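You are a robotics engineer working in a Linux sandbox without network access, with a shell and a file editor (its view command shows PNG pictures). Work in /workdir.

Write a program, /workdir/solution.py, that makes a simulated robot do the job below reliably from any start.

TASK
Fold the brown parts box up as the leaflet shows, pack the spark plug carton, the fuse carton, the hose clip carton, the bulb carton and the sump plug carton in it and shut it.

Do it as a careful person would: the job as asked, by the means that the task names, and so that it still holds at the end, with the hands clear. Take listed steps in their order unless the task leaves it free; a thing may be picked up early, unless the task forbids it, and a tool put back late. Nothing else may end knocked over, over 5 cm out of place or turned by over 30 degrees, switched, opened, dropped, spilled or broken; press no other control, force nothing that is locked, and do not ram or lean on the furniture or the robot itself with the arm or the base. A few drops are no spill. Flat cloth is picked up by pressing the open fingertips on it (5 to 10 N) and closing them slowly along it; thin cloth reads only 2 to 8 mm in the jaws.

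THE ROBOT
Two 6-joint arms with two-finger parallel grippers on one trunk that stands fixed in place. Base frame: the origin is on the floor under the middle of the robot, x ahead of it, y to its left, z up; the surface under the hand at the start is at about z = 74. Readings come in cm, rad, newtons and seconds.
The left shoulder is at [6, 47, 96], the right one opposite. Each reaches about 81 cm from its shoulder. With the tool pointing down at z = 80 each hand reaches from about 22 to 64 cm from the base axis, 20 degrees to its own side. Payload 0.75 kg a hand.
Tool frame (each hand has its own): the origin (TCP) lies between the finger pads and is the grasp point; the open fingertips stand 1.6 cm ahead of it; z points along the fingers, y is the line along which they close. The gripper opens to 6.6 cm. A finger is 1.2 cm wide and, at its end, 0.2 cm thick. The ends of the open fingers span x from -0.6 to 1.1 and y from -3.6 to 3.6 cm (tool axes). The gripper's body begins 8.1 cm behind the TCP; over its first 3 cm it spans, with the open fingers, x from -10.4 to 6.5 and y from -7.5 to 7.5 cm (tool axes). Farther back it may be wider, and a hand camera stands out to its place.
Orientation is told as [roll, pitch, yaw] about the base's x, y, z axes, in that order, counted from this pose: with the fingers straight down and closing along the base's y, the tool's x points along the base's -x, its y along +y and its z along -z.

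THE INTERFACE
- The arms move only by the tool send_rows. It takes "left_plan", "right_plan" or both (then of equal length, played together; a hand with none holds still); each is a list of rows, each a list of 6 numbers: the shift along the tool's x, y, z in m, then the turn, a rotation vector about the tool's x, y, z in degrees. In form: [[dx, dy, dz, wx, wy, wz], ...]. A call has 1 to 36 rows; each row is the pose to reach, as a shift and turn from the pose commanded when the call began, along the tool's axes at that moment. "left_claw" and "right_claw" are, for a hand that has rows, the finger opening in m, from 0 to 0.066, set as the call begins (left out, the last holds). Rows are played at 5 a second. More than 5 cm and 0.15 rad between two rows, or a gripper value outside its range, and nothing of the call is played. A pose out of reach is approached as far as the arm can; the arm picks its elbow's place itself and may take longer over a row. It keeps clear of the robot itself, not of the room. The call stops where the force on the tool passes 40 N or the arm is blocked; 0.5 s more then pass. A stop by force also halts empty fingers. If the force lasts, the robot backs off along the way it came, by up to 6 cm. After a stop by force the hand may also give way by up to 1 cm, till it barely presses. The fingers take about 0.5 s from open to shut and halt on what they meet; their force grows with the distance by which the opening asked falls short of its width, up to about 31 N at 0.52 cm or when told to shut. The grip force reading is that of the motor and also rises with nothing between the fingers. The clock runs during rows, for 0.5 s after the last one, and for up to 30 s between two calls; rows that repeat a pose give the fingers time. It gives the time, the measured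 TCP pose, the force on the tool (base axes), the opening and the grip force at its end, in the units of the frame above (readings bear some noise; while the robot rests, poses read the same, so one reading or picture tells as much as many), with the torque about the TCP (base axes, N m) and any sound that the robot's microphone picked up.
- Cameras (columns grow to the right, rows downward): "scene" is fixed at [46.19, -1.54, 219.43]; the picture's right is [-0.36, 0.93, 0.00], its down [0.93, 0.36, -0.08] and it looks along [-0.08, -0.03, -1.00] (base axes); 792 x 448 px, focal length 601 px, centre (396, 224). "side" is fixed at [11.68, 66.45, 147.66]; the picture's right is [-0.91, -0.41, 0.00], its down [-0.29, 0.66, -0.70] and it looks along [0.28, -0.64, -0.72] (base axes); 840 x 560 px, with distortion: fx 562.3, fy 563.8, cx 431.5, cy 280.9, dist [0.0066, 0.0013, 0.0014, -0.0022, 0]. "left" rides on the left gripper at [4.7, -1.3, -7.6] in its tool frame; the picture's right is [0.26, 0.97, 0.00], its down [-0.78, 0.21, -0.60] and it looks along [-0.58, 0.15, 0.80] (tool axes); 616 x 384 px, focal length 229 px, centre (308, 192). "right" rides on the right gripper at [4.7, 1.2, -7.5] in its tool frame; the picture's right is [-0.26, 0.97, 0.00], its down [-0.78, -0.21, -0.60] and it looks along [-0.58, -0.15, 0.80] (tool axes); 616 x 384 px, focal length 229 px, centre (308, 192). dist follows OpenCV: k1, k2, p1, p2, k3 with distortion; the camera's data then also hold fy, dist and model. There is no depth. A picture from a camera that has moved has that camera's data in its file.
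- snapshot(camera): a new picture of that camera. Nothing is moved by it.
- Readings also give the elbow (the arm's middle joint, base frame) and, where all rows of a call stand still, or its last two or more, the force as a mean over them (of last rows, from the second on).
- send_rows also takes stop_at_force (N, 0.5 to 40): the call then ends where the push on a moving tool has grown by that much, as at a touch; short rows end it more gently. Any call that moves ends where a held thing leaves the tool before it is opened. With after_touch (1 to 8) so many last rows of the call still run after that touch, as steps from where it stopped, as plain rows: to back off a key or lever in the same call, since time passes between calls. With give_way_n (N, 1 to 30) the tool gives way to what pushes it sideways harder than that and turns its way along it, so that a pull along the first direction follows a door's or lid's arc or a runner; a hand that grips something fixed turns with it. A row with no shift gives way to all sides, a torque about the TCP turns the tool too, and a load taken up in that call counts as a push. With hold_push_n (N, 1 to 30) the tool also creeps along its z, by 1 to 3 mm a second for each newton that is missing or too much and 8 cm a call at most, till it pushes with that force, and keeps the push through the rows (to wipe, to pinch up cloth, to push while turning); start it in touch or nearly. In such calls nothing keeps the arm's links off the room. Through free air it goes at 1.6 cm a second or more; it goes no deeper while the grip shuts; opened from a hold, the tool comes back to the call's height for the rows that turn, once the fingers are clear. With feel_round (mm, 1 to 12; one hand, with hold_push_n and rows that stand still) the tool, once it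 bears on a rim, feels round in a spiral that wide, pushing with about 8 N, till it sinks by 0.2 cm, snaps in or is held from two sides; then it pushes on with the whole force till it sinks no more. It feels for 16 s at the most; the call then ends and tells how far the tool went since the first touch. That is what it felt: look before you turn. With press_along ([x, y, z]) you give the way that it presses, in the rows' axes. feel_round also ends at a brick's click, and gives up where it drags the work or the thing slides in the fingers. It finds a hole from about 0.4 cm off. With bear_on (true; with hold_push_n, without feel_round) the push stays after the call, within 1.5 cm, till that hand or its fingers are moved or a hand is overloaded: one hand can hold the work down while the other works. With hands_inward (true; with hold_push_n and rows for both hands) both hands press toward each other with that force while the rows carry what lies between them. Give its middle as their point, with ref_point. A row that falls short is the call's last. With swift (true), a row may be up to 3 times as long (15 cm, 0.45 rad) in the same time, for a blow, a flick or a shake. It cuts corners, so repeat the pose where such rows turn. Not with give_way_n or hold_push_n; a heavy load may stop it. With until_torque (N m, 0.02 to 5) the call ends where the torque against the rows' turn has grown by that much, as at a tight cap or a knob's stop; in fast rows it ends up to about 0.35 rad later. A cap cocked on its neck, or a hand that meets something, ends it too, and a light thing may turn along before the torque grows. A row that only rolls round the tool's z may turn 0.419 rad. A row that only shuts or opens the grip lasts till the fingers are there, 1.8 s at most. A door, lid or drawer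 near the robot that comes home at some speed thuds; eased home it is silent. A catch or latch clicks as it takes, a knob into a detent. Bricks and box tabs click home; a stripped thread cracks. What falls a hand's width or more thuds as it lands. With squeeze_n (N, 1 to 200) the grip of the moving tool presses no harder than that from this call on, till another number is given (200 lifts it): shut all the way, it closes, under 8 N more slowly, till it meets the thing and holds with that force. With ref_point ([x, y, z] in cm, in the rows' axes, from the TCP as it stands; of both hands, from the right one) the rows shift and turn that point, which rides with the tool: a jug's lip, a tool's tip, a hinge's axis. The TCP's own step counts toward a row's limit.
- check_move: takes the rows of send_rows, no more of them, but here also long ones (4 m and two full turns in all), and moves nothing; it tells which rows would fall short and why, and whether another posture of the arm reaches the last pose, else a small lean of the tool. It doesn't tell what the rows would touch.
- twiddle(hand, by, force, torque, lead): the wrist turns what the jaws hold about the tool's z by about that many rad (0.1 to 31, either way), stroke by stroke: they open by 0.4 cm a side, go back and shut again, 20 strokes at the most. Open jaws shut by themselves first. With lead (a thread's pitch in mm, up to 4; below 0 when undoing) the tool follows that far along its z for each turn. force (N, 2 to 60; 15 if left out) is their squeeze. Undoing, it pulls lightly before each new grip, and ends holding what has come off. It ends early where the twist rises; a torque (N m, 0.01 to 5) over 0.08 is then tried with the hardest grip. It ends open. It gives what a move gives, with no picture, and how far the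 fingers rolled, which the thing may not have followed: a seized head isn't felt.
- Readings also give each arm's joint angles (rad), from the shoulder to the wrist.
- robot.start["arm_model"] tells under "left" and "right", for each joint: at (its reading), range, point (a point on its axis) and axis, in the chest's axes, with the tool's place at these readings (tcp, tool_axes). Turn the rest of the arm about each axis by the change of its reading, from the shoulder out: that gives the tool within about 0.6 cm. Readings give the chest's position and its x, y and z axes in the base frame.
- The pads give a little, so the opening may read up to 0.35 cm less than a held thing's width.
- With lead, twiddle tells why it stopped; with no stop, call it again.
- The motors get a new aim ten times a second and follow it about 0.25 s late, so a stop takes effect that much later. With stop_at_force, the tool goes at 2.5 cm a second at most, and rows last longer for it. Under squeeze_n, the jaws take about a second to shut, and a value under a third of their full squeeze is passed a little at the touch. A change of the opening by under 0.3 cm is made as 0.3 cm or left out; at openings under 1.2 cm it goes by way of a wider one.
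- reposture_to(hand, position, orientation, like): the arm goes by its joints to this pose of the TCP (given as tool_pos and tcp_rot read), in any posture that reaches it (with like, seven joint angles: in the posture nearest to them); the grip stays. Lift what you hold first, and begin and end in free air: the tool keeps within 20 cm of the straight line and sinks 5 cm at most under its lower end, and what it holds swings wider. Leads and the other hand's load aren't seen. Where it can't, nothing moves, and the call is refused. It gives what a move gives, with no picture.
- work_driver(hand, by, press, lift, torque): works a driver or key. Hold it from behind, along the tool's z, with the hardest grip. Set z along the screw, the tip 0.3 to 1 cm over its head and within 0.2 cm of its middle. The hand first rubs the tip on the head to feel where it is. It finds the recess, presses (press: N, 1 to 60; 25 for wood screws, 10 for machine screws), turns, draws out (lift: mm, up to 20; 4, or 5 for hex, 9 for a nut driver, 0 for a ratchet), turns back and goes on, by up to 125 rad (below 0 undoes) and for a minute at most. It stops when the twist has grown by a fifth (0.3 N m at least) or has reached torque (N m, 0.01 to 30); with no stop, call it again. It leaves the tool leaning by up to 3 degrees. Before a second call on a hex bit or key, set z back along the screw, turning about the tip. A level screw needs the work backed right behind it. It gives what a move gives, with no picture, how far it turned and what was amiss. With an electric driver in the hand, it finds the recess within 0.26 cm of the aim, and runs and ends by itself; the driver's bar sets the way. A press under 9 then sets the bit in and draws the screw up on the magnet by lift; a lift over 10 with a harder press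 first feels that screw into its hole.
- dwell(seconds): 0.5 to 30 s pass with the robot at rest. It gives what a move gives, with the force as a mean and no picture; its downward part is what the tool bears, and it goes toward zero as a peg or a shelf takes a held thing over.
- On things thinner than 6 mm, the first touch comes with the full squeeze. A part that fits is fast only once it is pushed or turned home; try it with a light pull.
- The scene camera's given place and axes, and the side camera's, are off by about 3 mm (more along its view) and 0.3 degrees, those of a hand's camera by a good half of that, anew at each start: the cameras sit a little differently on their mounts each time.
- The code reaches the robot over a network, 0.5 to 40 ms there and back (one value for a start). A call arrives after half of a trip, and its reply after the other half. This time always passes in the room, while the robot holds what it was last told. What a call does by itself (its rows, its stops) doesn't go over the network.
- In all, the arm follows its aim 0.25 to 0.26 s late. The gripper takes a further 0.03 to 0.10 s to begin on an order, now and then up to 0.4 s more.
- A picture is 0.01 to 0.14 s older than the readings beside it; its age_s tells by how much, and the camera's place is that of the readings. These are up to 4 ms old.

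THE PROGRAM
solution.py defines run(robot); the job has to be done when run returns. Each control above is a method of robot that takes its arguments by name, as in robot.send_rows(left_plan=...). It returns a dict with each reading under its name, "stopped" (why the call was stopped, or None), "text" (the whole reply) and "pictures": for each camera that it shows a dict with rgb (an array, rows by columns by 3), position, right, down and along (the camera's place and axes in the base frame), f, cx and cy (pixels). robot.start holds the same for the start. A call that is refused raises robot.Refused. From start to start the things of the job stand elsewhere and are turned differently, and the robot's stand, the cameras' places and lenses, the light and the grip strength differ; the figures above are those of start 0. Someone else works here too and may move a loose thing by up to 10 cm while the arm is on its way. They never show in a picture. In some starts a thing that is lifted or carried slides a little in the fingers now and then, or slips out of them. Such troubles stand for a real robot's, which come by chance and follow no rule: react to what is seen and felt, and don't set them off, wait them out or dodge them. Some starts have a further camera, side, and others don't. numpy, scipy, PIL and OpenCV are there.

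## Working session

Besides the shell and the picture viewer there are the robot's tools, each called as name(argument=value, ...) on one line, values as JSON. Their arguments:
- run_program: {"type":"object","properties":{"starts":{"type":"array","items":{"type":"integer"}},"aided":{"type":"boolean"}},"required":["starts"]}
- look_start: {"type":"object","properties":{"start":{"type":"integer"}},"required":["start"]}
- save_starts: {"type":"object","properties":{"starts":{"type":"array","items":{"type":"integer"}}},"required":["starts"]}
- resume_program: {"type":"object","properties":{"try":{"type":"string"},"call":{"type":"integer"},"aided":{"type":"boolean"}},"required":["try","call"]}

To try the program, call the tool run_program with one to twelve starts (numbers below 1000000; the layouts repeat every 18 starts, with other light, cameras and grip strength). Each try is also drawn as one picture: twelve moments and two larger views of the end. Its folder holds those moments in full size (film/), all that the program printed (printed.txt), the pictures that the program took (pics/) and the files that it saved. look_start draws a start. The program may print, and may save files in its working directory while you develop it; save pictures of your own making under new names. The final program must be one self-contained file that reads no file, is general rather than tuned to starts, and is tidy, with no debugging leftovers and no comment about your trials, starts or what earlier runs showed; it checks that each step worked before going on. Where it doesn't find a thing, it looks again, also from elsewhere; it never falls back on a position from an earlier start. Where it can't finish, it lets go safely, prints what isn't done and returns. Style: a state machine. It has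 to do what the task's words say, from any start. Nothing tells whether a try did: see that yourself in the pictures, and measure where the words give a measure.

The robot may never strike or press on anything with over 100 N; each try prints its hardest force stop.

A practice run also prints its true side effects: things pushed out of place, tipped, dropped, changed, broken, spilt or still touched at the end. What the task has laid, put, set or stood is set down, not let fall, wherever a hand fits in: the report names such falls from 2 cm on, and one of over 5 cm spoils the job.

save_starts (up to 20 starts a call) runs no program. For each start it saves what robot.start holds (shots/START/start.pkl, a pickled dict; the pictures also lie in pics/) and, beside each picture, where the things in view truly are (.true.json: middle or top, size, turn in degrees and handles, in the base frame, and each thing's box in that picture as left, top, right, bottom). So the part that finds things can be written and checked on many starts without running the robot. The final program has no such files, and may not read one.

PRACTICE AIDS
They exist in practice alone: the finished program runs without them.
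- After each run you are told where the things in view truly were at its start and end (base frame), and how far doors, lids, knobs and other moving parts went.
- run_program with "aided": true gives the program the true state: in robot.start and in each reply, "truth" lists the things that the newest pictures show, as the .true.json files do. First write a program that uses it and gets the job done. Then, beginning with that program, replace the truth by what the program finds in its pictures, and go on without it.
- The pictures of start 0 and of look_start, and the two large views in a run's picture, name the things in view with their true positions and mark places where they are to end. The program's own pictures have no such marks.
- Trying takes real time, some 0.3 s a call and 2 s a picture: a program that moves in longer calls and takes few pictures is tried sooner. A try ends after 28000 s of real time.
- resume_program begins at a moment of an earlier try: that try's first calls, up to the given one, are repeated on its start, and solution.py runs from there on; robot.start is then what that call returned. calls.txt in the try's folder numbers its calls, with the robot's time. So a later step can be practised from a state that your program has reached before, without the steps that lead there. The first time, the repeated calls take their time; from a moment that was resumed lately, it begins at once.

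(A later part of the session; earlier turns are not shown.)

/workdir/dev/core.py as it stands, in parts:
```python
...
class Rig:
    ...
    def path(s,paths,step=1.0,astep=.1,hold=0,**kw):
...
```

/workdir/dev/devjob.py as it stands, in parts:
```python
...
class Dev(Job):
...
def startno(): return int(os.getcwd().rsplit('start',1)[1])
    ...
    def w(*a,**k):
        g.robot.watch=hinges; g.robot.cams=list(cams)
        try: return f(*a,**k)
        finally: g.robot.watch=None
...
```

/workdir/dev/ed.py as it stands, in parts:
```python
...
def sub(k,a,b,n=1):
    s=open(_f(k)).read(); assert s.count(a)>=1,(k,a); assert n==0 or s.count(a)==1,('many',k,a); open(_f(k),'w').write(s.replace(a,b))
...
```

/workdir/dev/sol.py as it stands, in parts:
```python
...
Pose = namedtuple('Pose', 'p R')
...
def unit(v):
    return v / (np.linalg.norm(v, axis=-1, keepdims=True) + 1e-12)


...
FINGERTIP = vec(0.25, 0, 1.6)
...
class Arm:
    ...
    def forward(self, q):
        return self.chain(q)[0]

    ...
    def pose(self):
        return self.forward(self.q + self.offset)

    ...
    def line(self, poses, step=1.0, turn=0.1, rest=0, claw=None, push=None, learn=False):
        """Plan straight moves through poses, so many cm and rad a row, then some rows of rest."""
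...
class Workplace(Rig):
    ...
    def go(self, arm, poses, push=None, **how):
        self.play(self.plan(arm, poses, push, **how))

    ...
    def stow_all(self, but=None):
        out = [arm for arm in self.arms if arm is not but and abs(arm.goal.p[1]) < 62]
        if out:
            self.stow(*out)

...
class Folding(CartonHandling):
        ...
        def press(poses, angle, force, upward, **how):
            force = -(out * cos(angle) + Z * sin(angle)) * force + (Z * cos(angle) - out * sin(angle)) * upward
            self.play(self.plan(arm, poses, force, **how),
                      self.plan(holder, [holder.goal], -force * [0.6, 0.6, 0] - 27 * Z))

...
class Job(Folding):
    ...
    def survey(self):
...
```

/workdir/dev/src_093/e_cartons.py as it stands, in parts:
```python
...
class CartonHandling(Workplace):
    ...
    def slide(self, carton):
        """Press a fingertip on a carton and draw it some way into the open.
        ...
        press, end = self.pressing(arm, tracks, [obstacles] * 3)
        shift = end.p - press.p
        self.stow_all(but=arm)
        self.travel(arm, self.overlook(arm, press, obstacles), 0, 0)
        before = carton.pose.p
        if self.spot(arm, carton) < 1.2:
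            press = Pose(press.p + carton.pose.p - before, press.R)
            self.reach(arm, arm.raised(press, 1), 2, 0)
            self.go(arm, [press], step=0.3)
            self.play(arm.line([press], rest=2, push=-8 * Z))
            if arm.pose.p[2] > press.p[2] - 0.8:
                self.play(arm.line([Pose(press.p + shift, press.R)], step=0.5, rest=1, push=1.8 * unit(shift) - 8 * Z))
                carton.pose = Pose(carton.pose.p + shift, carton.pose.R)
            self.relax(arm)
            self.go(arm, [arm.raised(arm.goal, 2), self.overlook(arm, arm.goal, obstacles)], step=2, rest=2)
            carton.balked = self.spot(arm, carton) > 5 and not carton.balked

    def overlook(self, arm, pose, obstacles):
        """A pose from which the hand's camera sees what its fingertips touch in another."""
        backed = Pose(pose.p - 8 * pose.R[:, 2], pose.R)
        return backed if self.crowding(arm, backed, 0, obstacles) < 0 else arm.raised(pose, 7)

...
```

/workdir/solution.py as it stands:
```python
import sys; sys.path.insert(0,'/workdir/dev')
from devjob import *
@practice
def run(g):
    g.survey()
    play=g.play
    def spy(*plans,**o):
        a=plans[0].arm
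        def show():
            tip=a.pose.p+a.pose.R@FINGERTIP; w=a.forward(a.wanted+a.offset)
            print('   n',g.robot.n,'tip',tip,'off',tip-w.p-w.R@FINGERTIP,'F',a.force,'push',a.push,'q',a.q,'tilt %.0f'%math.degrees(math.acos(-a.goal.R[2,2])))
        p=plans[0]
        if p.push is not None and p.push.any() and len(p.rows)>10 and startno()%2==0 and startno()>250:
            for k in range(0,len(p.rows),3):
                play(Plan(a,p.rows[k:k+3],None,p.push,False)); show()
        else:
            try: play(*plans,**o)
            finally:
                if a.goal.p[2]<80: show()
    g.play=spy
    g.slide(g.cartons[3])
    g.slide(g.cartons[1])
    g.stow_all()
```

```bash
cd /workdir; cp dev/sol_093.py solution.py; for s in 94 220 256 274; do echo == $s; sed -n '/^slide/,$p' runs/094_start$s/out.txt | cut -c1-200; done
```

```text
== 94
slide['bulb'] @34 t=72
      spot@37 moved 0.5 bulb [ 24.65 -44.89  75.1 ] [6.  3.4 2.2] err [0.25 0.41 0.  ] -1 tilt 0
   n 39 tip [ 24.32 -43.49  77.02] off [-0.06 -0.21 -0.19] F [ 0.8 -0.2  0.4] push [0. 0. 0.] q [ 0.02  0.05  2.69  0.29  0.49 -0.35] tilt 10
   n 40 tip [ 24.27 -43.29  77.28] off [-0.11 -0.    0.08] F [-0.8  0.5 -1.4] push [0. 0. 0.] q [ 0.02  0.04  2.68  0.28  0.51 -0.35] tilt 10
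   n 41 tip [ 24.25 -43.09  76.33] off [-0.12  0.2   0.12] F [-0.2 -0.5  0.8] push [0. 0. 0.] q [ 0.03  0.08  2.69  0.32  0.46 -0.38] tilt 10
   n 42 tip [ 24.14 -43.06  76.19] off [-0.23  0.23 -0.02] F [1.4 0.1 1.1] push [ 0.  0. -8.] q [ 0.04  0.09  2.69  0.33  0.45 -0.39] tilt 10
   n 43 tip [ 29.77 -37.38  76.15] off [-0.21  0.2  -0.05] F [-1.4 -0.4  0.2] push [ 1.26  1.28 -8.  ] q [ 0.25  0.21  2.47  0.3   0.51 -0.13] tilt 10
   n 44 tip [ 29.74 -37.38  76.15] off [-0.24  0.2  -0.06] F [-0.1 -0.5 -0.5] push [0. 0. 0.] q [ 0.26  0.21  2.46  0.28  0.52 -0.11] tilt 10
      spot@46 moved 12.7 bulb [ 24.88 -50.69  75.1 ] [6.  3.4 2.2] err [0.18 0.41 0.  ] -1 tilt 0
slide['fuse'] @46 t=94
      spot@51 moved 0.5 fuse [27.27 43.69 75.  ] [7.  2.8 2. ] err [ 0.37 -0.11  0.  ] 0 tilt 0
   n 53 tip [26.76 43.33 76.95] off [-0.16  0.06 -0.09] F [0.2 0.2 0.7] push [0. 0. 0.] q [-0.2   0.09  2.72  0.94  0.47 -1.13] tilt 22
   n 54 tip [26.92 43.28 76.92] off [ 0.    0.01 -0.12] F [-0.3  0.   0.8] push [0. 0. 0.] q [-0.2   0.1   2.71  0.94  0.48 -1.13] tilt 22
   n 55 tip [27.01 43.23 76.18] off [ 0.09 -0.03  0.15] F [-3.   2.2  8.7] push [0. 0. 0.] q [-0.19  0.14  2.71  1.01  0.46 -1.2 ] tilt 22
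   n 56 tip [27.09 43.2  76.15] off [ 0.17 -0.07  0.11] F [-5.2  2.2 20.7] push [ 0.  0. -8.] q [-0.19  0.14  2.71  1.03  0.46 -1.22] tilt 22
   n 57 tip [34.41 44.89 76.18] off [-0.27 -0.29  0.14] F [-7.8 -2.4 18.6] push [ 1.75  0.43 -8.  ] q [-0.21  0.28  2.43  0.79  0.56 -0.97] tilt 22
   n 58 tip [34.43 44.89 76.18] off [-0.25 -0.29  0.14] F [-6.  -1.1 13.7] push [0. 0. 0.] q [-0.2   0.28  2.43  0.79  0.56 -0.96] tilt 22
      spot@60 moved 0.4 fuse [34.75 45.35 75.  ] [7.  2.8 2. ] err [ 0.45 -0.15  0.  ] -1 tilt 0
end @62 t=120 real 134 cpu 12
== 220
slide['bulb'] @34 t=72
      spot@37 moved 0.2 bulb [ 25.09 -44.75  75.1 ] [6.  3.4 2.2] err [0.69 0.55 0.  ] -0 tilt 0
   n 39 tip [ 24.5  -43.87  77.15] off [-0.06  0.26 -0.05] F [-0.1  0.5  1.2] push [0. 0. 0.] q [-0.01  0.04  2.7   0.29  0.5  -0.38] tilt 10
   n 40 tip [ 24.53 -44.2   77.25] off [-0.03 -0.07  0.05] F [-0.4 -0.1 -1.7] push [0. 0. 0.] q [-0.03  0.04  2.69  0.27  0.51 -0.38] tilt 10
   n 41 tip [ 24.84 -44.37  76.34] off [ 0.28 -0.24  0.14] F [-2.1 -1.9 18.2] push [0. 0. 0.] q [-0.03  0.08  2.69  0.32  0.45 -0.42] tilt 10
   n 42 tip [ 24.83 -44.35  76.33] off [ 0.27 -0.22  0.13] F [ 0.9 -0.8 17.4] push [ 0.  0. -8.] q [-0.03  0.08  2.7   0.32  0.45 -0.43] tilt 10
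   n 43 tip [ 29.89 -38.78  76.34] off [-0.12 -0.51  0.14] F [-6.6 -6.2 17.2] push [ 1.23  1.32 -8.  ] q [ 0.2   0.19  2.49  0.28  0.51 -0.14] tilt 10
   n 44 tip [ 29.88 -38.73  76.34] off [-0.13 -0.45  0.14] F [-4.5 -3.4 11.6] push [0. 0. 0.] q [ 0.2   0.19  2.49  0.28  0.51 -0.14] tilt 10
      spot@46 moved 0.5 bulb [ 30.13 -39.12  75.1 ] [6.  3.4 2.2] err [0.63 0.58 0.  ] 0 tilt 0
slide['fuse'] @46 t=94
      spot@51 moved 0.6 fuse [26.65 44.31 75.  ] [7.  2.8 2. ] err [-0.25  0.51  0.  ] -1 tilt 0
   n 53 tip [26.15 43.94 77.03] off [-0.05  0.15  0.03] F [ 1.1 -0.1  0.7] push [0. 0. 0.] q [ 0.54  0.18  2.56 -0.65  0.67  1.02] tilt 22
   n 54 tip [26.12 43.75 76.9 ] off [-0.07 -0.03 -0.11] F [-0.6 -0.3  1.3] push [0. 0. 0.] q [ 0.54  0.18  2.57 -0.64  0.65  1.02] tilt 22
   n 55 tip [26.12 43.8  76.18] off [-0.07  0.01  0.18] F [-5.2 -4.  21.6] push [0. 0. 0.] q [ 0.54  0.21  2.57 -0.67  0.63  1.05] tilt 22
   n 56 tip [26.15 43.82 76.19] off [-0.04  0.03  0.18] F [-1.5 -2.  25.5] push [ 0.  0. -8.] q [ 0.54  0.21  2.57 -0.68  0.63  1.05] tilt 22
   n 57 tip [33.44 46.51 76.22] off [-0.15 -0.32  0.22] F [-9.9 -4.1 24.8] push [ 1.66  0.68 -8.  ] q [ 0.32  0.31  2.36 -0.69  0.66  0.82] tilt 22
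   n 58 tip [33.48 46.54 76.23] off [-0.11 -0.29  0.22] F [-6.1 -3.5 17.6] push [0. 0. 0.] q [ 0.32  0.31  2.36 -0.69  0.66  0.82] tilt 22
      spot@60 moved 0.2 fuse [34.08 47.11 75.  ] [7.  2.8 2. ] err [-0.32  0.31  0.  ] -0 tilt 0
end @62 t=119 real 134 cpu 11
== 256
slide['bulb'] @34 t=71
      spot@37 moved 0.1 bulb [ 25.16 -44.81  75.1 ] [6.  3.4 2.2] err [0.76 0.49 0.  ] -0 tilt 0
   n 39 tip [ 24.39 -45.02  77.2 ] off [-0.    0.09  0.  ] F [ 0.2 -0.9  1.6] push [0. 0. 0.] q [-0.07  0.02  2.71  0.28  0.5  -0.43] tilt 10
   n 40 tip [ 24.23 -44.99  76.33] off [-0.16  0.13  0.13] F [-2.3 -0.9 16.6] push [0. 0. 0.] q [-0.07  0.07  2.71  0.33  0.46 -0.49] tilt 10
   n 41 tip [ 24.24 -44.99  76.3 ] off [-0.15  0.13  0.1 ] F [ 0.5  1.8 19.3] push [ 0.  0. -8.] q [-0.07  0.07  2.71  0.33  0.46 -0.49] tilt 10
   n 42 tip [ 25.03 -44.41  76.26] off [-0.46 -0.32  0.06] F [-11.7 -10.   31.7] push [ 1.32  1.23 -8.  ] q [-0.04  0.09  2.68  0.31  0.47 -0.43] tilt 10
   n 43 tip [ 26.14 -43.46  76.29] off [-0.45 -0.39  0.09] F [-9.2 -7.1 23.1] push [ 1.32  1.23 -8.  ] q [ 0.01  0.11  2.64  0.31  0.48 -0.37] tilt 10
   n 44 tip [ 27.38 -42.38  76.28] off [-0.31 -0.33  0.08] F [-8.4 -6.6 21.6] push [ 1.32  1.23 -8.  ] q [ 0.06  0.13  2.6   0.31  0.49 -0.32] tilt 10
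   n 45 tip [ 28.53 -41.39  76.3 ] off [-0.26 -0.37  0.1 ] F [-8.3 -5.8 20.3] push [ 1.32  1.23 -8.  ] q [ 0.1   0.16  2.56  0.3   0.5  -0.27] tilt 10
   n 46 tip [ 29.5 -40.5  76.3] off [-0.39 -0.5   0.1 ] F [-8.9 -7.6 23.9] push [ 1.32  1.23 -8.  ] q [ 0.13  0.18  2.52  0.29  0.51 -0.22] tilt 10
   n 47 tip [ 30.   -40.06  76.29] off [-0.25 -0.39  0.09] F [-8.2 -3.6 19.4] push [ 1.32  1.23 -8.  ] q [ 0.15  0.19  2.5   0.29  0.51 -0.21] tilt 10
   n 48 tip [ 30.05 -39.98  76.31] off [-0.2  -0.31  0.11] F [-6.1 -3.4 13.9] push [0. 0. 0.] q [ 0.15  0.19  2.5   0.28  0.51 -0.2 ] tilt 10
      spot@50 moved 0.5 bulb [ 31.05 -39.88  75.1 ] [6.  3.4 2.2] err [0.75 0.42 0.  ] 2 tilt 0
slide['fuse'] @50 t=95
      spot@55 moved 0.8 fuse [26.89 43.77 75.  ] [7.  2.8 2. ] err [-0.01 -0.03  0.  ] 1 tilt 0
   n 57 tip [26.48 43.28 76.92] off [-0.15  0.02 -0.12] F [1.4 0.9 0.6] push [0. 0. 0.] q [-0.19  0.1   2.72  0.96  0.47 -1.14] tilt 22
   n 58 tip [26.66 43.15 77.03] off [ 0.04 -0.11 -0.01] F [-0.1 -0.1 -1.5] push [0. 0. 0.] q [-0.18  0.09  2.71  0.95  0.47 -1.13] tilt 22
   n 59 tip [26.86 43.23 76.26] off [ 0.24 -0.04  0.22] F [-1.8  1.7  5.9] push [0. 0. 0.] q [-0.18  0.14  2.71  1.04  0.44 -1.22] tilt 22
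   n 60 tip [26.87 43.2  76.2 ] off [ 0.24 -0.06  0.16] F [ 0.1 -0.7 15. ] push [ 0.  0. -8.] q [-0.18  0.14  2.71  1.04  0.44 -1.24] tilt 22
   n 61 tip [27.6  43.37 76.19] off [-0.42 -0.46  0.15] F [-8.  -5.5 19.1] push [ 1.67  0.68 -8.  ] q [-0.2   0.16  2.67  0.98  0.48 -1.19] tilt 22
   n 62 tip [28.98 43.91 76.2 ] off [-0.42 -0.48  0.16] F [-9.2 -2.8 21.4] push [ 1.67  0.68 -8.  ] q [-0.21  0.19  2.62  0.93  0.5  -1.14] tilt 22
   n 63 tip [30.43 44.54 76.21] off [-0.36 -0.42  0.17] F [-8.2 -2.9 19.2] push [ 1.67  0.68 -8.  ] q [-0.22  0.21  2.57  0.89  0.51 -1.11] tilt 22
   n 64 tip [31.89 45.13 76.22] off [-0.29 -0.39  0.18] F [-8.4 -2.7 19. ] push [ 1.67  0.68 -8.  ] q [-0.23  0.24  2.51  0.84  0.53 -1.06] tilt 22
   n 65 tip [33.18 45.67 76.24] off [-0.39 -0.42  0.2 ] F [-7.3 -3.8 19.1] push [ 1.67  0.68 -8.  ] q [-0.24  0.26  2.46  0.8   0.55 -1.03] tilt 22
   n 66 tip [33.77 45.94 76.23] off [-0.26 -0.34  0.19] F [-7.2 -3.  17.1] push [ 1.67  0.68 -8.  ] q [-0.24  0.27  2.44  0.79  0.56 -1.02] tilt 22
   n 67 tip [33.84 45.97 76.26] off [-0.19 -0.3   0.22] F [-5.4 -2.2 12.7] push [0. 0. 0.] q [-0.24  0.27  2.44  0.78  0.56 -1.  ] tilt 22
      spot@69 moved 0.4 fuse [33.96 46.53 75.  ] [7.  2.8 2. ] err [ 0.06 -0.07  0.  ] 0 tilt 0
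end @71 t=122 real 137 cpu 10
== 274
slide['bulb'] @34 t=70
      spot@37 moved 0.3 bulb [ 25.39 -44.82  75.1 ] [6.  3.4 2.2] err [0.99 0.48 0.  ] -1 tilt 0
   n 39 tip [ 24.53 -45.07  77.2 ] off [-0.08  0.04 -0.01] F [-0.1 -1.2  1. ] push [0. 0. 0.] q [-0.07  0.03  2.71  0.28  0.5  -0.42] tilt 10
   n 40 tip [ 24.35 -44.94  76.33] off [-0.26  0.16  0.13] F [-5.2 -2.2 23. ] push [0. 0. 0.] q [-0.07  0.07  2.71  0.32  0.47 -0.48] tilt 10
   n 41 tip [ 24.39 -44.9   76.31] off [-0.23  0.2   0.11] F [-6.5 -2.5 31.7] push [ 0.  0. -8.] q [-0.07  0.07  2.71  0.32  0.47 -0.49] tilt 10
   n 42 tip [ 25.11 -44.41  76.28] off [-0.56 -0.25  0.08] F [-12.7  -7.9  32.6] push [ 1.35  1.19 -8.  ] q [-0.04  0.09  2.68  0.31  0.48 -0.43] tilt 10
   n 43 tip [ 26.24 -43.54  76.3 ] off [-0.48 -0.3   0.1 ] F [-11.1  -7.6  29.3] push [ 1.35  1.19 -8.  ] q [ 0.    0.11  2.64  0.31  0.49 -0.38] tilt 10
   n 44 tip [ 27.34 -42.63  76.28] off [-0.44 -0.33  0.08] F [-11.2  -8.6  28.4] push [ 1.35  1.19 -8.  ] q [ 0.04  0.13  2.6   0.3   0.49 -0.34] tilt 10
   n 45 tip [ 28.4  -41.77  76.29] off [-0.44 -0.41  0.09] F [-12.5  -8.8  33.1] push [ 1.35  1.19 -8.  ] q [ 0.08  0.15  2.56  0.3   0.51 -0.3 ] tilt 10
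   n 46 tip [ 29.6  -40.74  76.31] off [-0.3  -0.31  0.11] F [-10.5  -6.8  24.5] push [ 1.35  1.19 -8.  ] q [ 0.13  0.18  2.52  0.27  0.52 -0.23] tilt 10
   n 47 tip [ 30.25 -40.23  76.3 ] off [-0.35 -0.43  0.1 ] F [-11.4  -7.3  29.3] push [ 1.35  1.19 -8.  ] q [ 0.14  0.19  2.49  0.27  0.52 -0.21] tilt 10
   n 48 tip [ 30.37 -40.08  76.31] off [-0.23 -0.28  0.11] F [-8.  -4.8 19.3] push [0. 0. 0.] q [ 0.14  0.19  2.49  0.27  0.53 -0.2 ] tilt 10
      spot@50 moved 0.4 bulb [ 31.53 -39.92  75.1 ] [6.  3.4 2.2] err [1.03 0.58 0.  ] 0 tilt 0
slide['fuse'] @50 t=93
      spot@55 moved 0.7 fuse [26.55 44.52 75.  ] [7.  2.8 2. ] err [-0.35  0.72  0.  ] -0 tilt 0
   n 57 tip [25.97 44.06 77.01] off [-0.07  0.01  0.01] F [ 0.  -1.3  0.8] push [0. 0. 0.] q [ 0.54  0.18  2.57 -0.65  0.66  1.02] tilt 22
   n 58 tip [26.03 44.02 76.23] off [-0.01 -0.02  0.23] F [-5.  -3.8 22. ] push [0. 0. 0.] q [ 0.54  0.21  2.58 -0.68  0.62  1.06] tilt 22
   n 59 tip [26.1  44.04 76.23] off [ 0.06 -0.01  0.22] F [-1.9 -1.4 26.5] push [ 0.  0. -8.] q [ 0.54  0.21  2.58 -0.69  0.62  1.06] tilt 22
   n 60 tip [27.24 44.42 76.21] off [-0.23 -0.07  0.21] F [-10.3  -4.4  27.5] push [ 1.72  0.54 -8.  ] q [ 0.5   0.23  2.54 -0.69  0.63  1.02] tilt 22
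   n 61 tip [28.65 44.9  76.22] off [-0.25 -0.05  0.21] F [-10.4  -2.2  26.1] push [ 1.72  0.54 -8.  ] q [ 0.46  0.24  2.5  -0.7   0.64  0.98] tilt 22
   n 62 tip [29.93 45.29 76.22] off [-0.4  -0.1   0.22] F [-10.6  -3.   25.4] push [ 1.72  0.54 -8.  ] q [ 0.42  0.26  2.47 -0.7   0.64  0.94] tilt 22
   n 63 tip [31.62 45.79 76.23] off [-0.14 -0.05  0.22] F [-11.1  -2.1  26.5] push [ 1.72  0.54 -8.  ] q [ 0.38  0.28  2.42 -0.7   0.65  0.89] tilt 22
   n 64 tip [32.97 46.13 76.24] off [-0.23 -0.17  0.24] F [-10.2  -1.1  24.8] push [ 1.72  0.54 -8.  ] q [ 0.35  0.3   2.38 -0.69  0.66  0.85] tilt 22
   n 65 tip [33.43 46.24 76.27] off [-0.24 -0.21  0.27] F [-8.8 -2.2 24.2] push [ 1.72  0.54 -8.  ] q [ 0.34  0.31  2.36 -0.68  0.66  0.84] tilt 22
   n 66 tip [33.51 46.34 76.27] off [-0.16 -0.11  0.26] F [-7.3 -2.6 17.7] push [0. 0. 0.] q [ 0.34  0.31  2.36 -0.69  0.66  0.83] tilt 22
      spot@68 moved 0.1 fuse [34.06 46.86 75.  ] [7.  2.8 2. ] err [-0.34  0.66  0.  ] 0 tilt 0
end @70 t=120 real 139 cpu 10
```

```bash
cd /workdir/dev; python - <<'E'
from ed import *
sub('e', """            self.go(arm, [press], step=0.3)
            self.play(arm.line([press], rest=2, push=-8 * Z))
            if arm.pose.p[2] > press.p[2] - 0.8:
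                self.play(arm.line([Pose(press.p + shift, press.R)], step=0.5, rest=1, push=1.8 * unit(shift) - 8 * Z))
""", """            if self.bear_down(arm, press):
                end = Pose(arm.goal.p + shift, press.R)
                self.play(arm.line([end], step=0.5, rest=1, push=arm.push + 1.8 * unit(shift)))
""")
sub('e', """    def overlook(self, arm, pose, obstacles):
""", """    def bear_down(self, arm, pose):
        \"\"\"Lower a hand about a pose in small steps; tell whether its fingertips come to press on something.\"\"\"
        for height in np.arange(0.45, -0.4, -0.15):
            self.play(arm.line([Pose(pose.p + Z * height, pose.R)], step=0.3, rest=2, push=-8 * Z))
            if arm.force[2] > 7:
                return True
        return False

    def overlook(self, arm, pose, obstacles):
""")
E
python build.py; awk 'length>120' sol.py; sed -n '/def slide/,/def clear_room/p' ../src/e_cartons.py
cat > stub.py <<'E'
import sys; sys.path.insert(0,'/workdir/dev')
from devjob import *
@practice
def run(g):
    g.survey()
    play=g.play
    def spy(*plans,**o):
        a=plans[0].arm
        try: play(*plans,**o)
        finally:
            tip=a.pose.p+a.pose.R@FINGERTIP; w=a.forward(a.wanted+a.offset)
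            if a.push.any(): print('   n',g.robot.n,'tip',tip,'off',tip-w.p-w.R@FINGERTIP,'F',a.force,'tilt %.0f'%math.degrees(math.acos(-a.goal.R[2,2])))
    g.play=spy
    for k in ((3,1,2) if startno()%18==4 else (0,0,2)): g.slide(g.cartons[k])
    g.stow_all()
E
cp stub.py ../solution.py
```

```text
    def slide(self, carton):
        """Press a fingertip on a carton and draw it some way into the open.

        Lest it roll, it goes more or less lengthwise and is pressed off its middle line, against the way it goes.
        """
        arm, (length, width, _) = self.nearest_arm(carton), carton.pose.R.T
        obstacles, top = self.obstacles(carton), carton.pose.p + Z * carton.size[2] / 2
        turns = (0, 180) if carton.balked else (0, 30, 150, 180, 210, 330)
        shifts = [8 * rot(Z * turn) @ length for turn in np.radians(turns)]
        points = carton.points()
        shifts = [shift for shift in shifts if self.bench[map_index(points + shift)].all()]
        if not shifts:
            raise Trouble(f'there is no room to slide the {carton.name} carton')

        def openness(shift):
            return min(obstacles.query(points + shift / 3)[0].min() * 3, obstacles.query(points + shift)[0].min(),
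                       (points + shift)[:, 0].min() - PLATFORM_EDGE - 3,
                       (66 - np.linalg.norm((top + shift - arm.shoulder)[:2])) / 2)

        tracks = [top + ahead * length * np.sign(shift @ length) - 0.15 * width * (shift @ width) + [0 * shift, shift]
                  for shift in sorted(shifts, key=openness, reverse=True)[:2]
                  for ahead in np.arange(-0.5, carton.size[0] / 2 - 0.7)]
        press, end = self.pressing(arm, tracks, [obstacles] * 3)
        shift = end.p - press.p
        self.stow_all(but=arm)
        self.travel(arm, self.overlook(arm, press, obstacles), 0, 0)
        before = carton.pose.p
        if self.spot(arm, carton) < 1.2:
            press = Pose(press.p + carton.pose.p - before, press.R)
            self.reach(arm, arm.raised(press, 1), 2, 0)
            if self.bear_down(arm, press):
                end = Pose(arm.goal.p + shift, press.R)
                self.play(arm.line([end], step=0.5, rest=1, push=arm.push + 1.8 * unit(shift)))
                carton.pose = Pose(carton.pose.p + shift, carton.pose.R)
            self.relax(arm)
            self.go(arm, [arm.raised(arm.goal, 2), self.overlook(arm, arm.goal, obstacles)], step=2, rest=2)
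            carton.balked = self.spot(arm, carton) > 5 and not carton.balked

    def bear_down(self, arm, pose):
        """Lower a hand about a pose in small steps; tell whether its fingertips come to press on something."""
        for height in np.arange(0.45, -0.4, -0.15):
            self.play(arm.line([Pose(pose.p + Z * height, pose.R)], step=0.3, rest=2, push=-8 * Z))
            if arm.force[2] > 7:
                return True
        return False

    def overlook(self, arm, pose, obstacles):
        """A pose from which the hand's camera sees what its fingertips touch in another."""
        backed = Pose(pose.p - 8 * pose.R[:, 2], pose.R)
        return backed if self.crowding(arm, backed, 0, obstacles) < 0 else arm.raised(pose, 7)

    def clear_room(self, place):
```

run_program(starts=[220,256,274,211,229,247], aided=true)

```text
start 220: the program ran to its end; ended at 132 s after 71 calls; force stops 0; side effects: none; picture: runs/095_start220/film.png
truly, at the start (base frame, cm): brown parts box middle [35.8, 2.8, 74.1], turned 173.0 degrees; spark plug carton middle [38.2, 27.9, 75.1], turned 137.0 degrees; brown parts box inside top [35.8, 2.7, 74.3], turned 173.0 degrees; fuse carton middle [26.9, 43.8, 75.0], turned -16.0 degrees; hose clip carton middle [61.6, 23.2, 75.2], turned -3.0 degrees; bulb carton middle [24.4, -45.3, 75.1], turned -106.0 degrees; sump plug carton middle [42.6, -40.3, 75.1], turned -117.0 degrees; brown parts box back wall middle [34.5, -7.2, 74.1], turned to -0.0 degrees (shut 90.0, open 0.0); brown parts box lid middle [33.3, -16.6, 74.1], turned to 0.0 degrees (shut 90.0, open 0.0); brown parts box right lid wing middle [21.6, -15.4, 74.1], turned to 0.0 degrees (shut 90.0, open 0.0); brown parts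 box right back ear middle [21.8, -5.4, 74.1], turned to 0.0 degrees (shut 90.0, open 0.0); brown parts box inner wall middle [37.9, 18.7, 74.1], turned to -0.0 degrees (shut 90.0, open 0.0); brown parts box left lid wing middle [44.8, -18.5, 74.1], turned to 0.0 degrees (shut 90.0, open 0.0); brown parts box lid flap middle [32.1, -25.7, 74.1], turned to 0.0 degrees (shut 90.0, open 0.0); brown parts box wall top middle [37.5, 15.8, 74.1], turned to -0.0 degrees (shut 90.0, open 0.0); brown parts box left back ear middle [47.2, -8.7, 74.1], turned to 0.0 degrees (shut 90.0, open 0.0)
truly, at the end (base frame, cm): brown parts box middle [35.8, 2.8, 74.1], turned 173.0 degrees; spark plug carton middle [38.2, 27.9, 75.1], turned 137.0 degrees; brown parts box inside top [35.8, 2.7, 74.3], turned 173.0 degrees; fuse carton middle [34.5, 46.6, 75.0], turned -16.0 degrees; hose clip carton middle [55.0, 27.4, 75.2], turned -3.0 degrees; bulb carton middle [30.1, -39.8, 75.1], turned -107.0 degrees; sump plug carton middle [42.6, -40.3, 75.1], turned -117.0 degrees; amber lens middle [37.8, 76.2, 75.9], turned -90.0 degrees; clear lens middle [37.8, 85.9, 75.9], turned -90.0 degrees; chrome bezel middle [48.8, 84.6, 76.0], turned -90.0 degrees
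truly, parts that move: brown parts box back wall turns from 90 (shut) to 0 (open) degrees: -0 at the start, -0 to -0 on the way, -0 at the end; brown parts box lid turns from 90 (shut) to 0 (open) degrees: 0 at the start, 0 to 0 on the way, 0 at the end; brown parts box right lid wing turns from 90 (shut) to 0 (open) degrees: 0 at the start, 0 to 0 on the way, 0 at the end; brown parts box right back ear turns from 90 (shut) to 0 (open) degrees: 0 at the start, 0 to 0 on the way, 0 at the end; brown parts box inner wall turns from 90 (shut) to 0 (open) degrees: -0 at the start, -0 to -0 on the way, -0 at the end; brown parts box left lid wing turns from 90 (shut) to 0 (open) degrees: 0 at the start, 0 to 0 on the way, 0 at the end; brown parts box lid flap turns from 90 (shut) to 0 (open) degrees: 0 at the start, 0 to 0 on the way, 0 at the end; brown parts box wall top turns from 90 (shut) to 0 (open) degrees: -0 at the start, -0 to -0 on the way, -0 at the end

start 256: the program ran to its end; ended at 136 s after 75 calls; force stops 0; side effects: none; picture: runs/095_start256/film.png
truly, at the start (base frame, cm): brown parts box middle [35.8, 2.8, 74.1], turned 173.0 degrees; spark plug carton middle [38.2, 27.9, 75.1], turned 137.0 degrees; brown parts box inside top [35.8, 2.7, 74.3], turned 173.0 degrees; fuse carton middle [26.9, 43.8, 75.0], turned -16.0 degrees; hose clip carton middle [61.6, 23.2, 75.2], turned -3.0 degrees; bulb carton middle [24.4, -45.3, 75.1], turned -106.0 degrees; sump plug carton middle [42.6, -40.3, 75.1], turned -117.0 degrees; brown parts box lid middle [33.3, -16.6, 74.1], turned to 0.0 degrees (shut 90.0, open 0.0); brown parts box wall top middle [37.5, 15.8, 74.1], turned to -0.0 degrees (shut 90.0, open 0.0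); brown parts box inner wall middle [37.9, 18.7, 74.1], turned to -0.0 degrees (shut 90.0, open 0.0); brown parts box front wall middle [37.1, 12.8, 74.1], turned to -0.0 degrees (shut 90.0, open 0.0); brown parts box left lid wing middle [44.8, -18.5, 74.1], turned to 0.0 degrees (shut 90.0, open 0.0); brown parts box back wall middle [34.5, -7.2, 74.1], turned to -0.0 degrees (shut 90.0, open 0.0); brown parts box lid flap middle [32.1, -25.7, 74.1], turned to 0.0 degrees (shut 90.0, open 0.0); brown parts box left back ear middle [47.2, -8.7, 74.1], turned to 0.0 degrees (shut 90.0, open 0.0); brown parts box left front ear middle [49.8, 11.1, 74.1], turned to -0.0 degrees (shut 90.0, open 0.0)
truly, at the end (base frame, cm): brown parts box middle [35.8, 2.8, 74.1], turned 173.0 degrees; spark plug carton middle [38.2, 27.9, 75.1], turned 137.0 degrees; brown parts box inside top [35.8, 2.7, 74.3], turned 173.0 degrees; fuse carton middle [33.9, 46.2, 75.0], turned -16.0 degrees; hose clip carton middle [55.0, 27.4, 75.2], turned -4.0 degrees; bulb carton middle [30.3, -40.3, 75.1], turned -107.0 degrees; sump plug carton middle [42.6, -40.3, 75.1], turned -117.0 degrees; amber lens middle [37.8, 76.2, 75.9], turned -90.0 degrees; clear lens middle [37.8, 85.9, 75.9], turned -90.0 degrees; chrome bezel middle [48.8, 84.6, 76.0], turned -90.0 degrees; red lens middle [37.8, 95.6, 75.9], turned -90.0 degrees
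truly, parts that move: brown parts box lid turns from 90 (shut) to 0 (open) degrees: 0 at the start, 0 to 0 on the way, 0 at the end; brown parts box wall top turns from 90 (shut) to 0 (open) degrees: -0 at the start, -0 to -0 on the way, -0 at the end; brown parts box inner wall turns from 90 (shut) to 0 (open) degrees: -0 at the start, -0 to -0 on the way, -0 at the end; brown parts box front wall turns from 90 (shut) to 0 (open) degrees: -0 at the start, -0 to -0 on the way, -0 at the end; brown parts box left lid wing turns from 90 (shut) to 0 (open) degrees: 0 at the start, 0 to 0 on the way, 0 at the end; brown parts box back wall turns from 90 (shut) to 0 (open) degrees: -0 at the start, -0 to -0 on the way, -0 at the end; brown parts box lid flap turns from 90 (shut) to 0 (open) degrees: 0 at the start, 0 to 0 on the way, 0 at the end; brown parts box left back ear turns from 90 (shut) to 0 (open) degrees: 0 at the start, 0 to 0 on the way, 0 at the end

start 274: the program ran to its end; ended at 131 s after 73 calls; force stops 0; side effects: none; picture: runs/095_start274/film.png
truly, at the start (base frame, cm): brown parts box middle [35.8, 2.8, 74.1], turned 173.0 degrees; spark plug carton middle [38.2, 27.9, 75.1], turned 137.0 degrees; brown parts box inside top [35.8, 2.7, 74.3], turned 173.0 degrees; fuse carton middle [26.9, 43.8, 75.0], turned -16.0 degrees; hose clip carton middle [61.6, 23.2, 75.2], turned -3.0 degrees; bulb carton middle [24.4, -45.3, 75.1], turned -106.0 degrees; sump plug carton middle [42.6, -40.3, 75.1], turned -117.0 degrees; brown parts box lid middle [33.3, -16.6, 74.1], turned to 0.0 degrees (shut 90.0, open 0.0); brown parts box left lid wing middle [44.8, -18.5, 74.1], turned to 0.0 degrees (shut 90.0, open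 0.0); brown parts box lid flap middle [32.1, -25.7, 74.1], turned to 0.0 degrees (shut 90.0, open 0.0); brown parts box back wall middle [34.5, -7.2, 74.1], turned to -0.0 degrees (shut 90.0, open 0.0); brown parts box inner wall middle [37.9, 18.7, 74.1], turned to -0.0 degrees (shut 90.0, open 0.0); brown parts box left back ear middle [47.2, -8.7, 74.1], turned to 0.0 degrees (shut 90.0, open 0.0); brown parts box wall top middle [37.5, 15.8, 74.1], turned to -0.0 degrees (shut 90.0, open 0.0); brown parts box right lid wing middle [21.6, -15.4, 74.1], turned to 0.0 degrees (shut 90.0, open 0.0); brown parts box front wall middle [37.1, 12.8, 74.1], turned to -0.0 degrees (shut 90.0, open 0.0)
truly, at the end (base frame, cm): brown parts box middle [35.8, 2.8, 74.1], turned 173.0 degrees; spark plug carton middle [38.2, 27.9, 75.1], turned 137.0 degrees; brown parts box inside top [35.8, 2.7, 74.3], turned 173.0 degrees; fuse carton middle [34.5, 46.2, 75.0], turned -16.0 degrees; hose clip carton middle [55.2, 27.8, 75.2], turned -3.0 degrees; bulb carton middle [30.2, -40.6, 75.1], turned -107.0 degrees; sump plug carton middle [42.6, -40.3, 75.1], turned -117.0 degrees; amber lens middle [37.8, 76.2, 75.9], turned -90.0 degrees; clear lens middle [37.8, 85.9, 75.9], turned -90.0 degrees; chrome bezel middle [48.8, 84.6, 76.0], turned -90.0 degrees; red lens middle [37.8, 95.6, 75.9], turned -90.0 degrees; bezel rest middle [48.8, 84.6, 74.8], turned -90.0 degrees
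truly, parts that move: brown parts box lid turns from 90 (shut) to 0 (open) degrees: 0 at the start, 0 to 0 on the way, 0 at the end; brown parts box left lid wing turns from 90 (shut) to 0 (open) degrees: 0 at the start, 0 to 0 on the way, 0 at the end; brown parts box lid flap turns from 90 (shut) to 0 (open) degrees: 0 at the start, 0 to 0 on the way, 0 at the end; brown parts box back wall turns from 90 (shut) to 0 (open) degrees: -0 at the start, -0 to -0 on the way, -0 at the end; brown parts box inner wall turns from 90 (shut) to 0 (open) degrees: -0 at the start, -0 to -0 on the way, -0 at the end; brown parts box left back ear turns from 90 (shut) to 0 (open) degrees: 0 at the start, 0 to 0 on the way, 0 at the end; brown parts box wall top turns from 90 (shut) to 0 (open) degrees: -0 at the start, -0 to -0 on the way, -0 at the end; brown parts box right lid wing turns from 90 (shut) to 0 (open) degrees: 0 at the start, 0 to 0 on the way, 0 at the end

start 211: the program ran to its end; ended at 132 s after 72 calls; force stops 0; side effects: none; picture: runs/095_start211/film.png
truly, at the start (base frame, cm): brown parts box middle [41.0, -6.7, 74.1], turned 158.0 degrees; spark plug carton middle [63.8, 8.3, 75.1], turned -98.0 degrees; brown parts box inside top [41.0, -6.9, 74.3], turned 158.0 degrees; fuse carton middle [45.0, 23.2, 75.0], turned 165.0 degrees; hose clip carton middle [21.8, 28.9, 75.2], turned -90.0 degrees; bulb carton middle [42.5, -44.6, 75.1], turned 72.0 degrees; sump plug carton middle [25.9, -45.2, 75.1], turned -138.0 degrees; brown parts box right front ear middle [32.9, 7.3, 74.1], turned to -0.0 degrees (shut 90.0, open 0.0); brown parts box right side middle [29.1, -2.0, 74.1], turned to 0.0 degrees (shut 90.0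, open 0.0); brown parts box front wall middle [44.8, 2.6, 74.1], turned to -0.0 degrees (shut 90.0, open 0.0); brown parts box wall top middle [45.9, 5.4, 74.1], turned to -0.0 degrees (shut 90.0, open 0.0); brown parts box inner wall middle [47.0, 8.1, 74.1], turned to -0.0 degrees (shut 90.0, open 0.0); brown parts box lid middle [33.7, -24.9, 74.1], turned to -0.0 degrees (shut 90.0, open 0.0); brown parts box back wall middle [37.3, -16.1, 74.1], turned to -0.0 degrees (shut 90.0, open 0.0); brown parts box left lid wing middle [44.5, -29.6, 74.1], turned to 0.0 degrees (shut 90.0, open 0.0); brown parts box left back ear middle [49.2, -20.8, 74.1], turned to 0.0 degrees (shut 90.0, open 0.0)
truly, at the end (base frame, cm): brown parts box middle [41.0, -6.7, 74.1], turned 158.0 degrees; spark plug carton middle [58.6, 23.9, 75.1], turned -96.0 degrees; brown parts box inside top [41.0, -6.9, 74.3], turned 158.0 degrees; fuse carton middle [45.0, 23.2, 75.0], turned 165.0 degrees; hose clip carton middle [26.2, 22.1, 75.2], turned -89.0 degrees; bulb carton middle [42.5, -44.6, 75.1], turned 72.0 degrees; sump plug carton middle [25.9, -45.2, 75.1], turned -138.0 degrees; amber lens middle [37.8, 66.2, 75.9], turned -90.0 degrees; clear lens middle [37.8, 75.9, 75.9], turned -90.0 degrees; red lens middle [37.8, 85.6, 75.9], turned -90.0 degrees; chrome bezel middle [48.8, 74.6, 76.0], turned -90.0 degrees; bezel rest middle [48.8, 74.6, 74.8], turned -90.0 degrees; brown parts box lid flap middle [30.4, -33.4, 74.1], turned to 0.0 degrees (shut 90.0, open 0.0)
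truly, parts that move: brown parts box right front ear turns from 90 (shut) to 0 (open) degrees: -0 at the start, -0 to -0 on the way, -0 at the end; brown parts box right side turns from 90 (shut) to 0 (open) degrees: 0 at the start, 0 to 0 on the way, 0 at the end; brown parts box front wall turns from 90 (shut) to 0 (open) degrees: -0 at the start, -0 to -0 on the way, -0 at the end; brown parts box wall top turns from 90 (shut) to 0 (open) degrees: -0 at the start, -0 to -0 on the way, -0 at the end; brown parts box inner wall turns from 90 (shut) to 0 (open) degrees: -0 at the start, -0 to -0 on the way, -0 at the end; brown parts box lid turns from 90 (shut) to 0 (open) degrees: -0 at the start, -0 to -0 on the way, -0 at the end; brown parts box back wall turns from 90 (shut) to 0 (open) degrees: -0 at the start, -0 to -0 on the way, -0 at the end; brown parts box left lid wing turns from 90 (shut) to 0 (open) degrees: 0 at the start, 0 to 0 on the way, 0 at the end

start 229: the program ran to its end; ended at 134 s after 73 calls; force stops 0; side effects: none; picture: runs/095_start229/film.png
truly, at the start (base frame, cm): brown parts box middle [41.0, -6.7, 74.1], turned 158.0 degrees; spark plug carton middle [63.8, 8.3, 75.1], turned -98.0 degrees; brown parts box inside top [41.0, -6.9, 74.3], turned 158.0 degrees; fuse carton middle [45.0, 23.2, 75.0], turned 165.0 degrees; hose clip carton middle [21.8, 28.9, 75.2], turned -90.0 degrees; bulb carton middle [42.5, -44.6, 75.1], turned 72.0 degrees; sump plug carton middle [25.9, -45.2, 75.1], turned -138.0 degrees; brown parts box back wall middle [37.3, -16.1, 74.1], turned to -0.0 degrees (shut 90.0, open 0.0); brown parts box lid middle [33.7, -24.9, 74.1], turned to -0.0 degrees (shut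 90.0, open 0.0); brown parts box left back ear middle [49.2, -20.8, 74.1], turned to 0.0 degrees (shut 90.0, open 0.0); brown parts box left lid wing middle [44.5, -29.6, 74.1], turned to 0.0 degrees (shut 90.0, open 0.0); brown parts box right lid wing middle [22.8, -20.9, 74.1], turned to 0.0 degrees (shut 90.0, open 0.0); brown parts box right back ear middle [25.4, -11.3, 74.1], turned to 0.0 degrees (shut 90.0, open 0.0); brown parts box lid flap middle [30.4, -33.4, 74.1], turned to 0.0 degrees (shut 90.0, open 0.0); brown parts box left side middle [52.9, -11.5, 74.1], turned to 0.0 degrees (shut 90.0, open 0.0); brown parts box right front ear middle [32.9, 7.3, 74.1], turned to -0.0 degrees (shut 90.0, open 0.0)
truly, at the end (base frame, cm): brown parts box middle [41.0, -6.7, 74.1], turned 158.0 degrees; spark plug carton middle [58.7, 23.8, 75.1], turned -96.0 degrees; brown parts box inside top [41.0, -6.9, 74.3], turned 158.0 degrees; fuse carton middle [45.0, 23.2, 75.0], turned 165.0 degrees; hose clip carton middle [26.1, 22.1, 75.2], turned -89.0 degrees; bulb carton middle [42.5, -44.6, 75.1], turned 72.0 degrees; sump plug carton middle [25.9, -45.2, 75.1], turned -138.0 degrees; amber lens middle [37.8, 66.2, 75.9], turned -90.0 degrees; clear lens middle [37.8, 75.9, 75.9], turned -90.0 degrees; red lens middle [37.8, 85.6, 75.9], turned -90.0 degrees; chrome bezel middle [48.8, 74.6, 76.0], turned -90.0 degrees; bezel rest middle [48.8, 74.6, 74.8], turned -90.0 degrees; brown parts box lid flap middle [30.4, -33.4, 74.1], turned to 0.0 degrees (shut 90.0, open 0.0)
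truly, parts that move: brown parts box back wall turns from 90 (shut) to 0 (open) degrees: -0 at the start, -0 to -0 on the way, -0 at the end; brown parts box lid turns from 90 (shut) to 0 (open) degrees: -0 at the start, -0 to -0 on the way, -0 at the end; brown parts box left back ear turns from 90 (shut) to 0 (open) degrees: 0 at the start, 0 to 0 on the way, 0 at the end; brown parts box left lid wing turns from 90 (shut) to 0 (open) degrees: 0 at the start, 0 to 0 on the way, 0 at the end; brown parts box right lid wing turns from 90 (shut) to 0 (open) degrees: 0 at the start, 0 to 0 on the way, 0 at the end; brown parts box right back ear turns from 90 (shut) to 0 (open) degrees: 0 at the start, 0 to 0 on the way, 0 at the end; brown parts box lid flap turns from 90 (shut) to 0 (open) degrees: 0 at the start, 0 to 0 on the way, 0 at the end; brown parts box left side turns from 90 (shut) to 0 (open) degrees: 0 at the start, 0 to 0 on the way, 0 at the end

start 247: the program ran to its end; ended at 133 s after 73 calls; force stops 0; side effects: none; picture: runs/095_start247/film.png
truly, at the start (base frame, cm): brown parts box middle [41.0, -6.7, 74.1], turned 158.0 degrees; spark plug carton middle [63.8, 8.3, 75.1], turned -98.0 degrees; brown parts box inside top [41.0, -6.9, 74.3], turned 158.0 degrees; fuse carton middle [45.0, 23.2, 75.0], turned 165.0 degrees; hose clip carton middle [21.8, 28.9, 75.2], turned -90.0 degrees; bulb carton middle [42.5, -44.6, 75.1], turned 72.0 degrees; sump plug carton middle [25.9, -45.2, 75.1], turned -138.0 degrees; brown parts box lid middle [33.7, -24.9, 74.1], turned to -0.0 degrees (shut 90.0, open 0.0); brown parts box back wall middle [37.3, -16.1, 74.1], turned to -0.0 degrees (shut 90.0, open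 0.0); brown parts box left lid wing middle [44.5, -29.6, 74.1], turned to 0.0 degrees (shut 90.0, open 0.0); brown parts box right front ear middle [32.9, 7.3, 74.1], turned to -0.0 degrees (shut 90.0, open 0.0); brown parts box left back ear middle [49.2, -20.8, 74.1], turned to 0.0 degrees (shut 90.0, open 0.0); brown parts box lid flap middle [30.4, -33.4, 74.1], turned to 0.0 degrees (shut 90.0, open 0.0); brown parts box right lid wing middle [22.8, -20.9, 74.1], turned to 0.0 degrees (shut 90.0, open 0.0); brown parts box right side middle [29.1, -2.0, 74.1], turned to 0.0 degrees (shut 90.0, open 0.0); brown parts box right back ear middle [25.4, -11.3, 74.1], turned to 0.0 degrees (shut 90.0, open 0.0)
truly, at the end (base frame, cm): brown parts box middle [41.0, -6.7, 74.1], turned 158.0 degrees; spark plug carton middle [58.0, 23.6, 75.1], turned -97.0 degrees; brown parts box inside top [41.0, -6.9, 74.3], turned 158.0 degrees; fuse carton middle [45.0, 23.2, 75.0], turned 165.0 degrees; hose clip carton middle [26.1, 22.0, 75.2], turned -90.0 degrees; bulb carton middle [42.5, -44.6, 75.1], turned 72.0 degrees; sump plug carton middle [25.9, -45.2, 75.1], turned -138.0 degrees; brown parts box lid flap middle [30.4, -33.4, 74.1], turned to 0.0 degrees (shut 90.0, open 0.0)
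truly, parts that move: brown parts box lid turns from 90 (shut) to 0 (open) degrees: -0 at the start, -0 to -0 on the way, -0 at the end; brown parts box back wall turns from 90 (shut) to 0 (open) degrees: -0 at the start, -0 to -0 on the way, -0 at the end; brown parts box left lid wing turns from 90 (shut) to 0 (open) degrees: 0 at the start, 0 to 0 on the way, 0 at the end; brown parts box right front ear turns from 90 (shut) to 0 (open) degrees: -0 at the start, -0 to -0 on the way, -0 at the end; brown parts box left back ear turns from 90 (shut) to 0 (open) degrees: 0 at the start, 0 to 0 on the way, 0 at the end; brown parts box lid flap turns from 90 (shut) to 0 (open) degrees: 0 at the start, 0 to 0 on the way, 0 at the end; brown parts box right lid wing turns from 90 (shut) to 0 (open) degrees: 0 at the start, 0 to 0 on the way, 0 at the end; brown parts box right side turns from 90 (shut) to 0 (open) degrees: 0 at the start, 0 to 0 on the way, 0 at the end
```

```bash
cd /workdir; cp dev/sol_093.py solution.py; for s in 220 256 274 211 229 247; do echo == $s; sed -n '/^slide/,$p' runs/095_start$s/out.txt | grep -v spot@ | sed 's/tip.*F /F /' | cut -c1-60 | tr '\n' '|'; echo; done
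```

```text
== 220
slide['bulb'] @34 t=71|   n 40 F [0.5 0.  0.3] tilt 10|   n 41 F [0.2 0.5 2.3] tilt 10|   n 42 F [-2.3 -1.7 17. ] tilt 10|   n 43 F [-4.5 -2.5  9.5] tilt 10|slide['fuse'] @46 t=92|   n 54 F [ 1.2 -0.4  3.4] tilt 22|   n 55 F [-0.7 -0.6 13.2] tilt 22|   n 56 F [-6.6 -1.6 13.1] tilt 22|slide['hose clip'] @59 t=111|   n 65 F [-2.   0.8 13.3] tilt 22|   n 66 F [ 4.  -2.7  4.1] tilt 22|end @71 t=132 real 136 cpu 9|
== 256
slide['bulb'] @34 t=71|   n 40 F [0.3 0.  1.1] tilt 10|   n 41 F [ 0.9 -0.4  1.6] tilt 10|   n 42 F [-2.3 -1.1 17.3] tilt 10|   n 43 F [-4.1 -3.5  9.7] tilt 10|slide['fuse'] @46 t=92|   n 55 F [0.2 0.9 4.7] tilt 22|   n 56 F [-4.   1.6 18.2] tilt 22|   n 57 F [-9.5 -3.5 23.2] tilt 22|slide['hose clip'] @60 t=112|   n 69 F [-3.4  2.4 11.2] tilt 22|   n 70 F [ 3.4 -2.8  3.9] tilt 22|end @75 t=136 real 145 cpu 9|
== 274
slide['bulb'] @34 t=70|   n 40 F [0.6 0.4 0.8] tilt 10|   n 41 F [-1.7 -1.4 15.2] tilt 10|   n 42 F [-4.4 -4.2 10.5] tilt 10|slide['fuse'] @45 t=89|   n 54 F [1.2 0.3 5.2] tilt 22|   n 55 F [-0.1  1.2  8.4] tilt 22|   n 56 F [-6.9 -1.  12.9] tilt 22|slide['hose clip'] @59 t=109|   n 67 F [-1.4  1.2 10.2] tilt 22|   n 68 F [ 4.5 -2.6  5.1] tilt 22|end @73 t=131 real 139 cpu 9|
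== 211
slide['spark plug'] @34 t=71|   n 40 F [-6.3  4.   8.3] tilt 32|   n 41 F [ 3.8 -3.5  2.9] tilt 32|slide['spark plug'] @44 t=94|   n 52 F [-1.6  0.2  6.7] tilt 22|   n 53 F [-4.2  0.8  9.6] tilt 22|   n 54 F [ 3.7 -3.2  2.8] tilt 22|slide['hose clip'] @57 t=109|   n 63 F [1.1 0.3 1.3] tilt 22|   n 64 F [0.8 0.  1. ] tilt 22|   n 65 F [ 0.1 -0.1  3. ] tilt 22|   n 66 F [0.9 1.7 8.2] tilt 22|   n 67 F [-3.8  4.4 10.2] tilt 22|end @72 t=132 real 141 cpu 8|
== 229
slide['spark plug'] @34 t=71|   n 43 F [-5.8  4.5  9.2] tilt 32|   n 44 F [ 4.2 -3.4  2.1] tilt 32|slide['spark plug'] @47 t=98|   n 55 F [-0.2 -0.7  9.4] tilt 22|   n 56 F [ 3.5 -3.3  2. ] tilt 22|slide['hose clip'] @59 t=112|   n 65 F [ 1.1 -0.4  0.6] tilt 22|   n 66 F [ 1.  -0.2  2.2] tilt 22|   n 67 F [0.4 0.9 9. ] tilt 22|   n 68 F [-2.6  4.8  9.8] tilt 22|end @73 t=134 real 138 cpu 10|
== 247
slide['spark plug'] @34 t=71|   n 41 F [-7.   4.9  7.7] tilt 32|   n 42 F [ 3.3 -3.1  2.9] tilt 32|slide['spark plug'] @45 t=95|   n 54 F [ 0.5 -0.5 11.5] tilt 22|   n 55 F [ 2.7 -3.2  1. ] tilt 22|slide['hose clip'] @58 t=110|   n 64 F [0.3 0.  0.6] tilt 22|   n 65 F [0.  0.  1.2] tilt 22|   n 66 F [0.4 1.1 5. ] tilt 22|   n 67 F [ 0.   3.1 13.2] tilt 22|   n 68 F [-4.3  4.8 10.6] tilt 22|end @73 t=133 real 140 cpu 9|
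```

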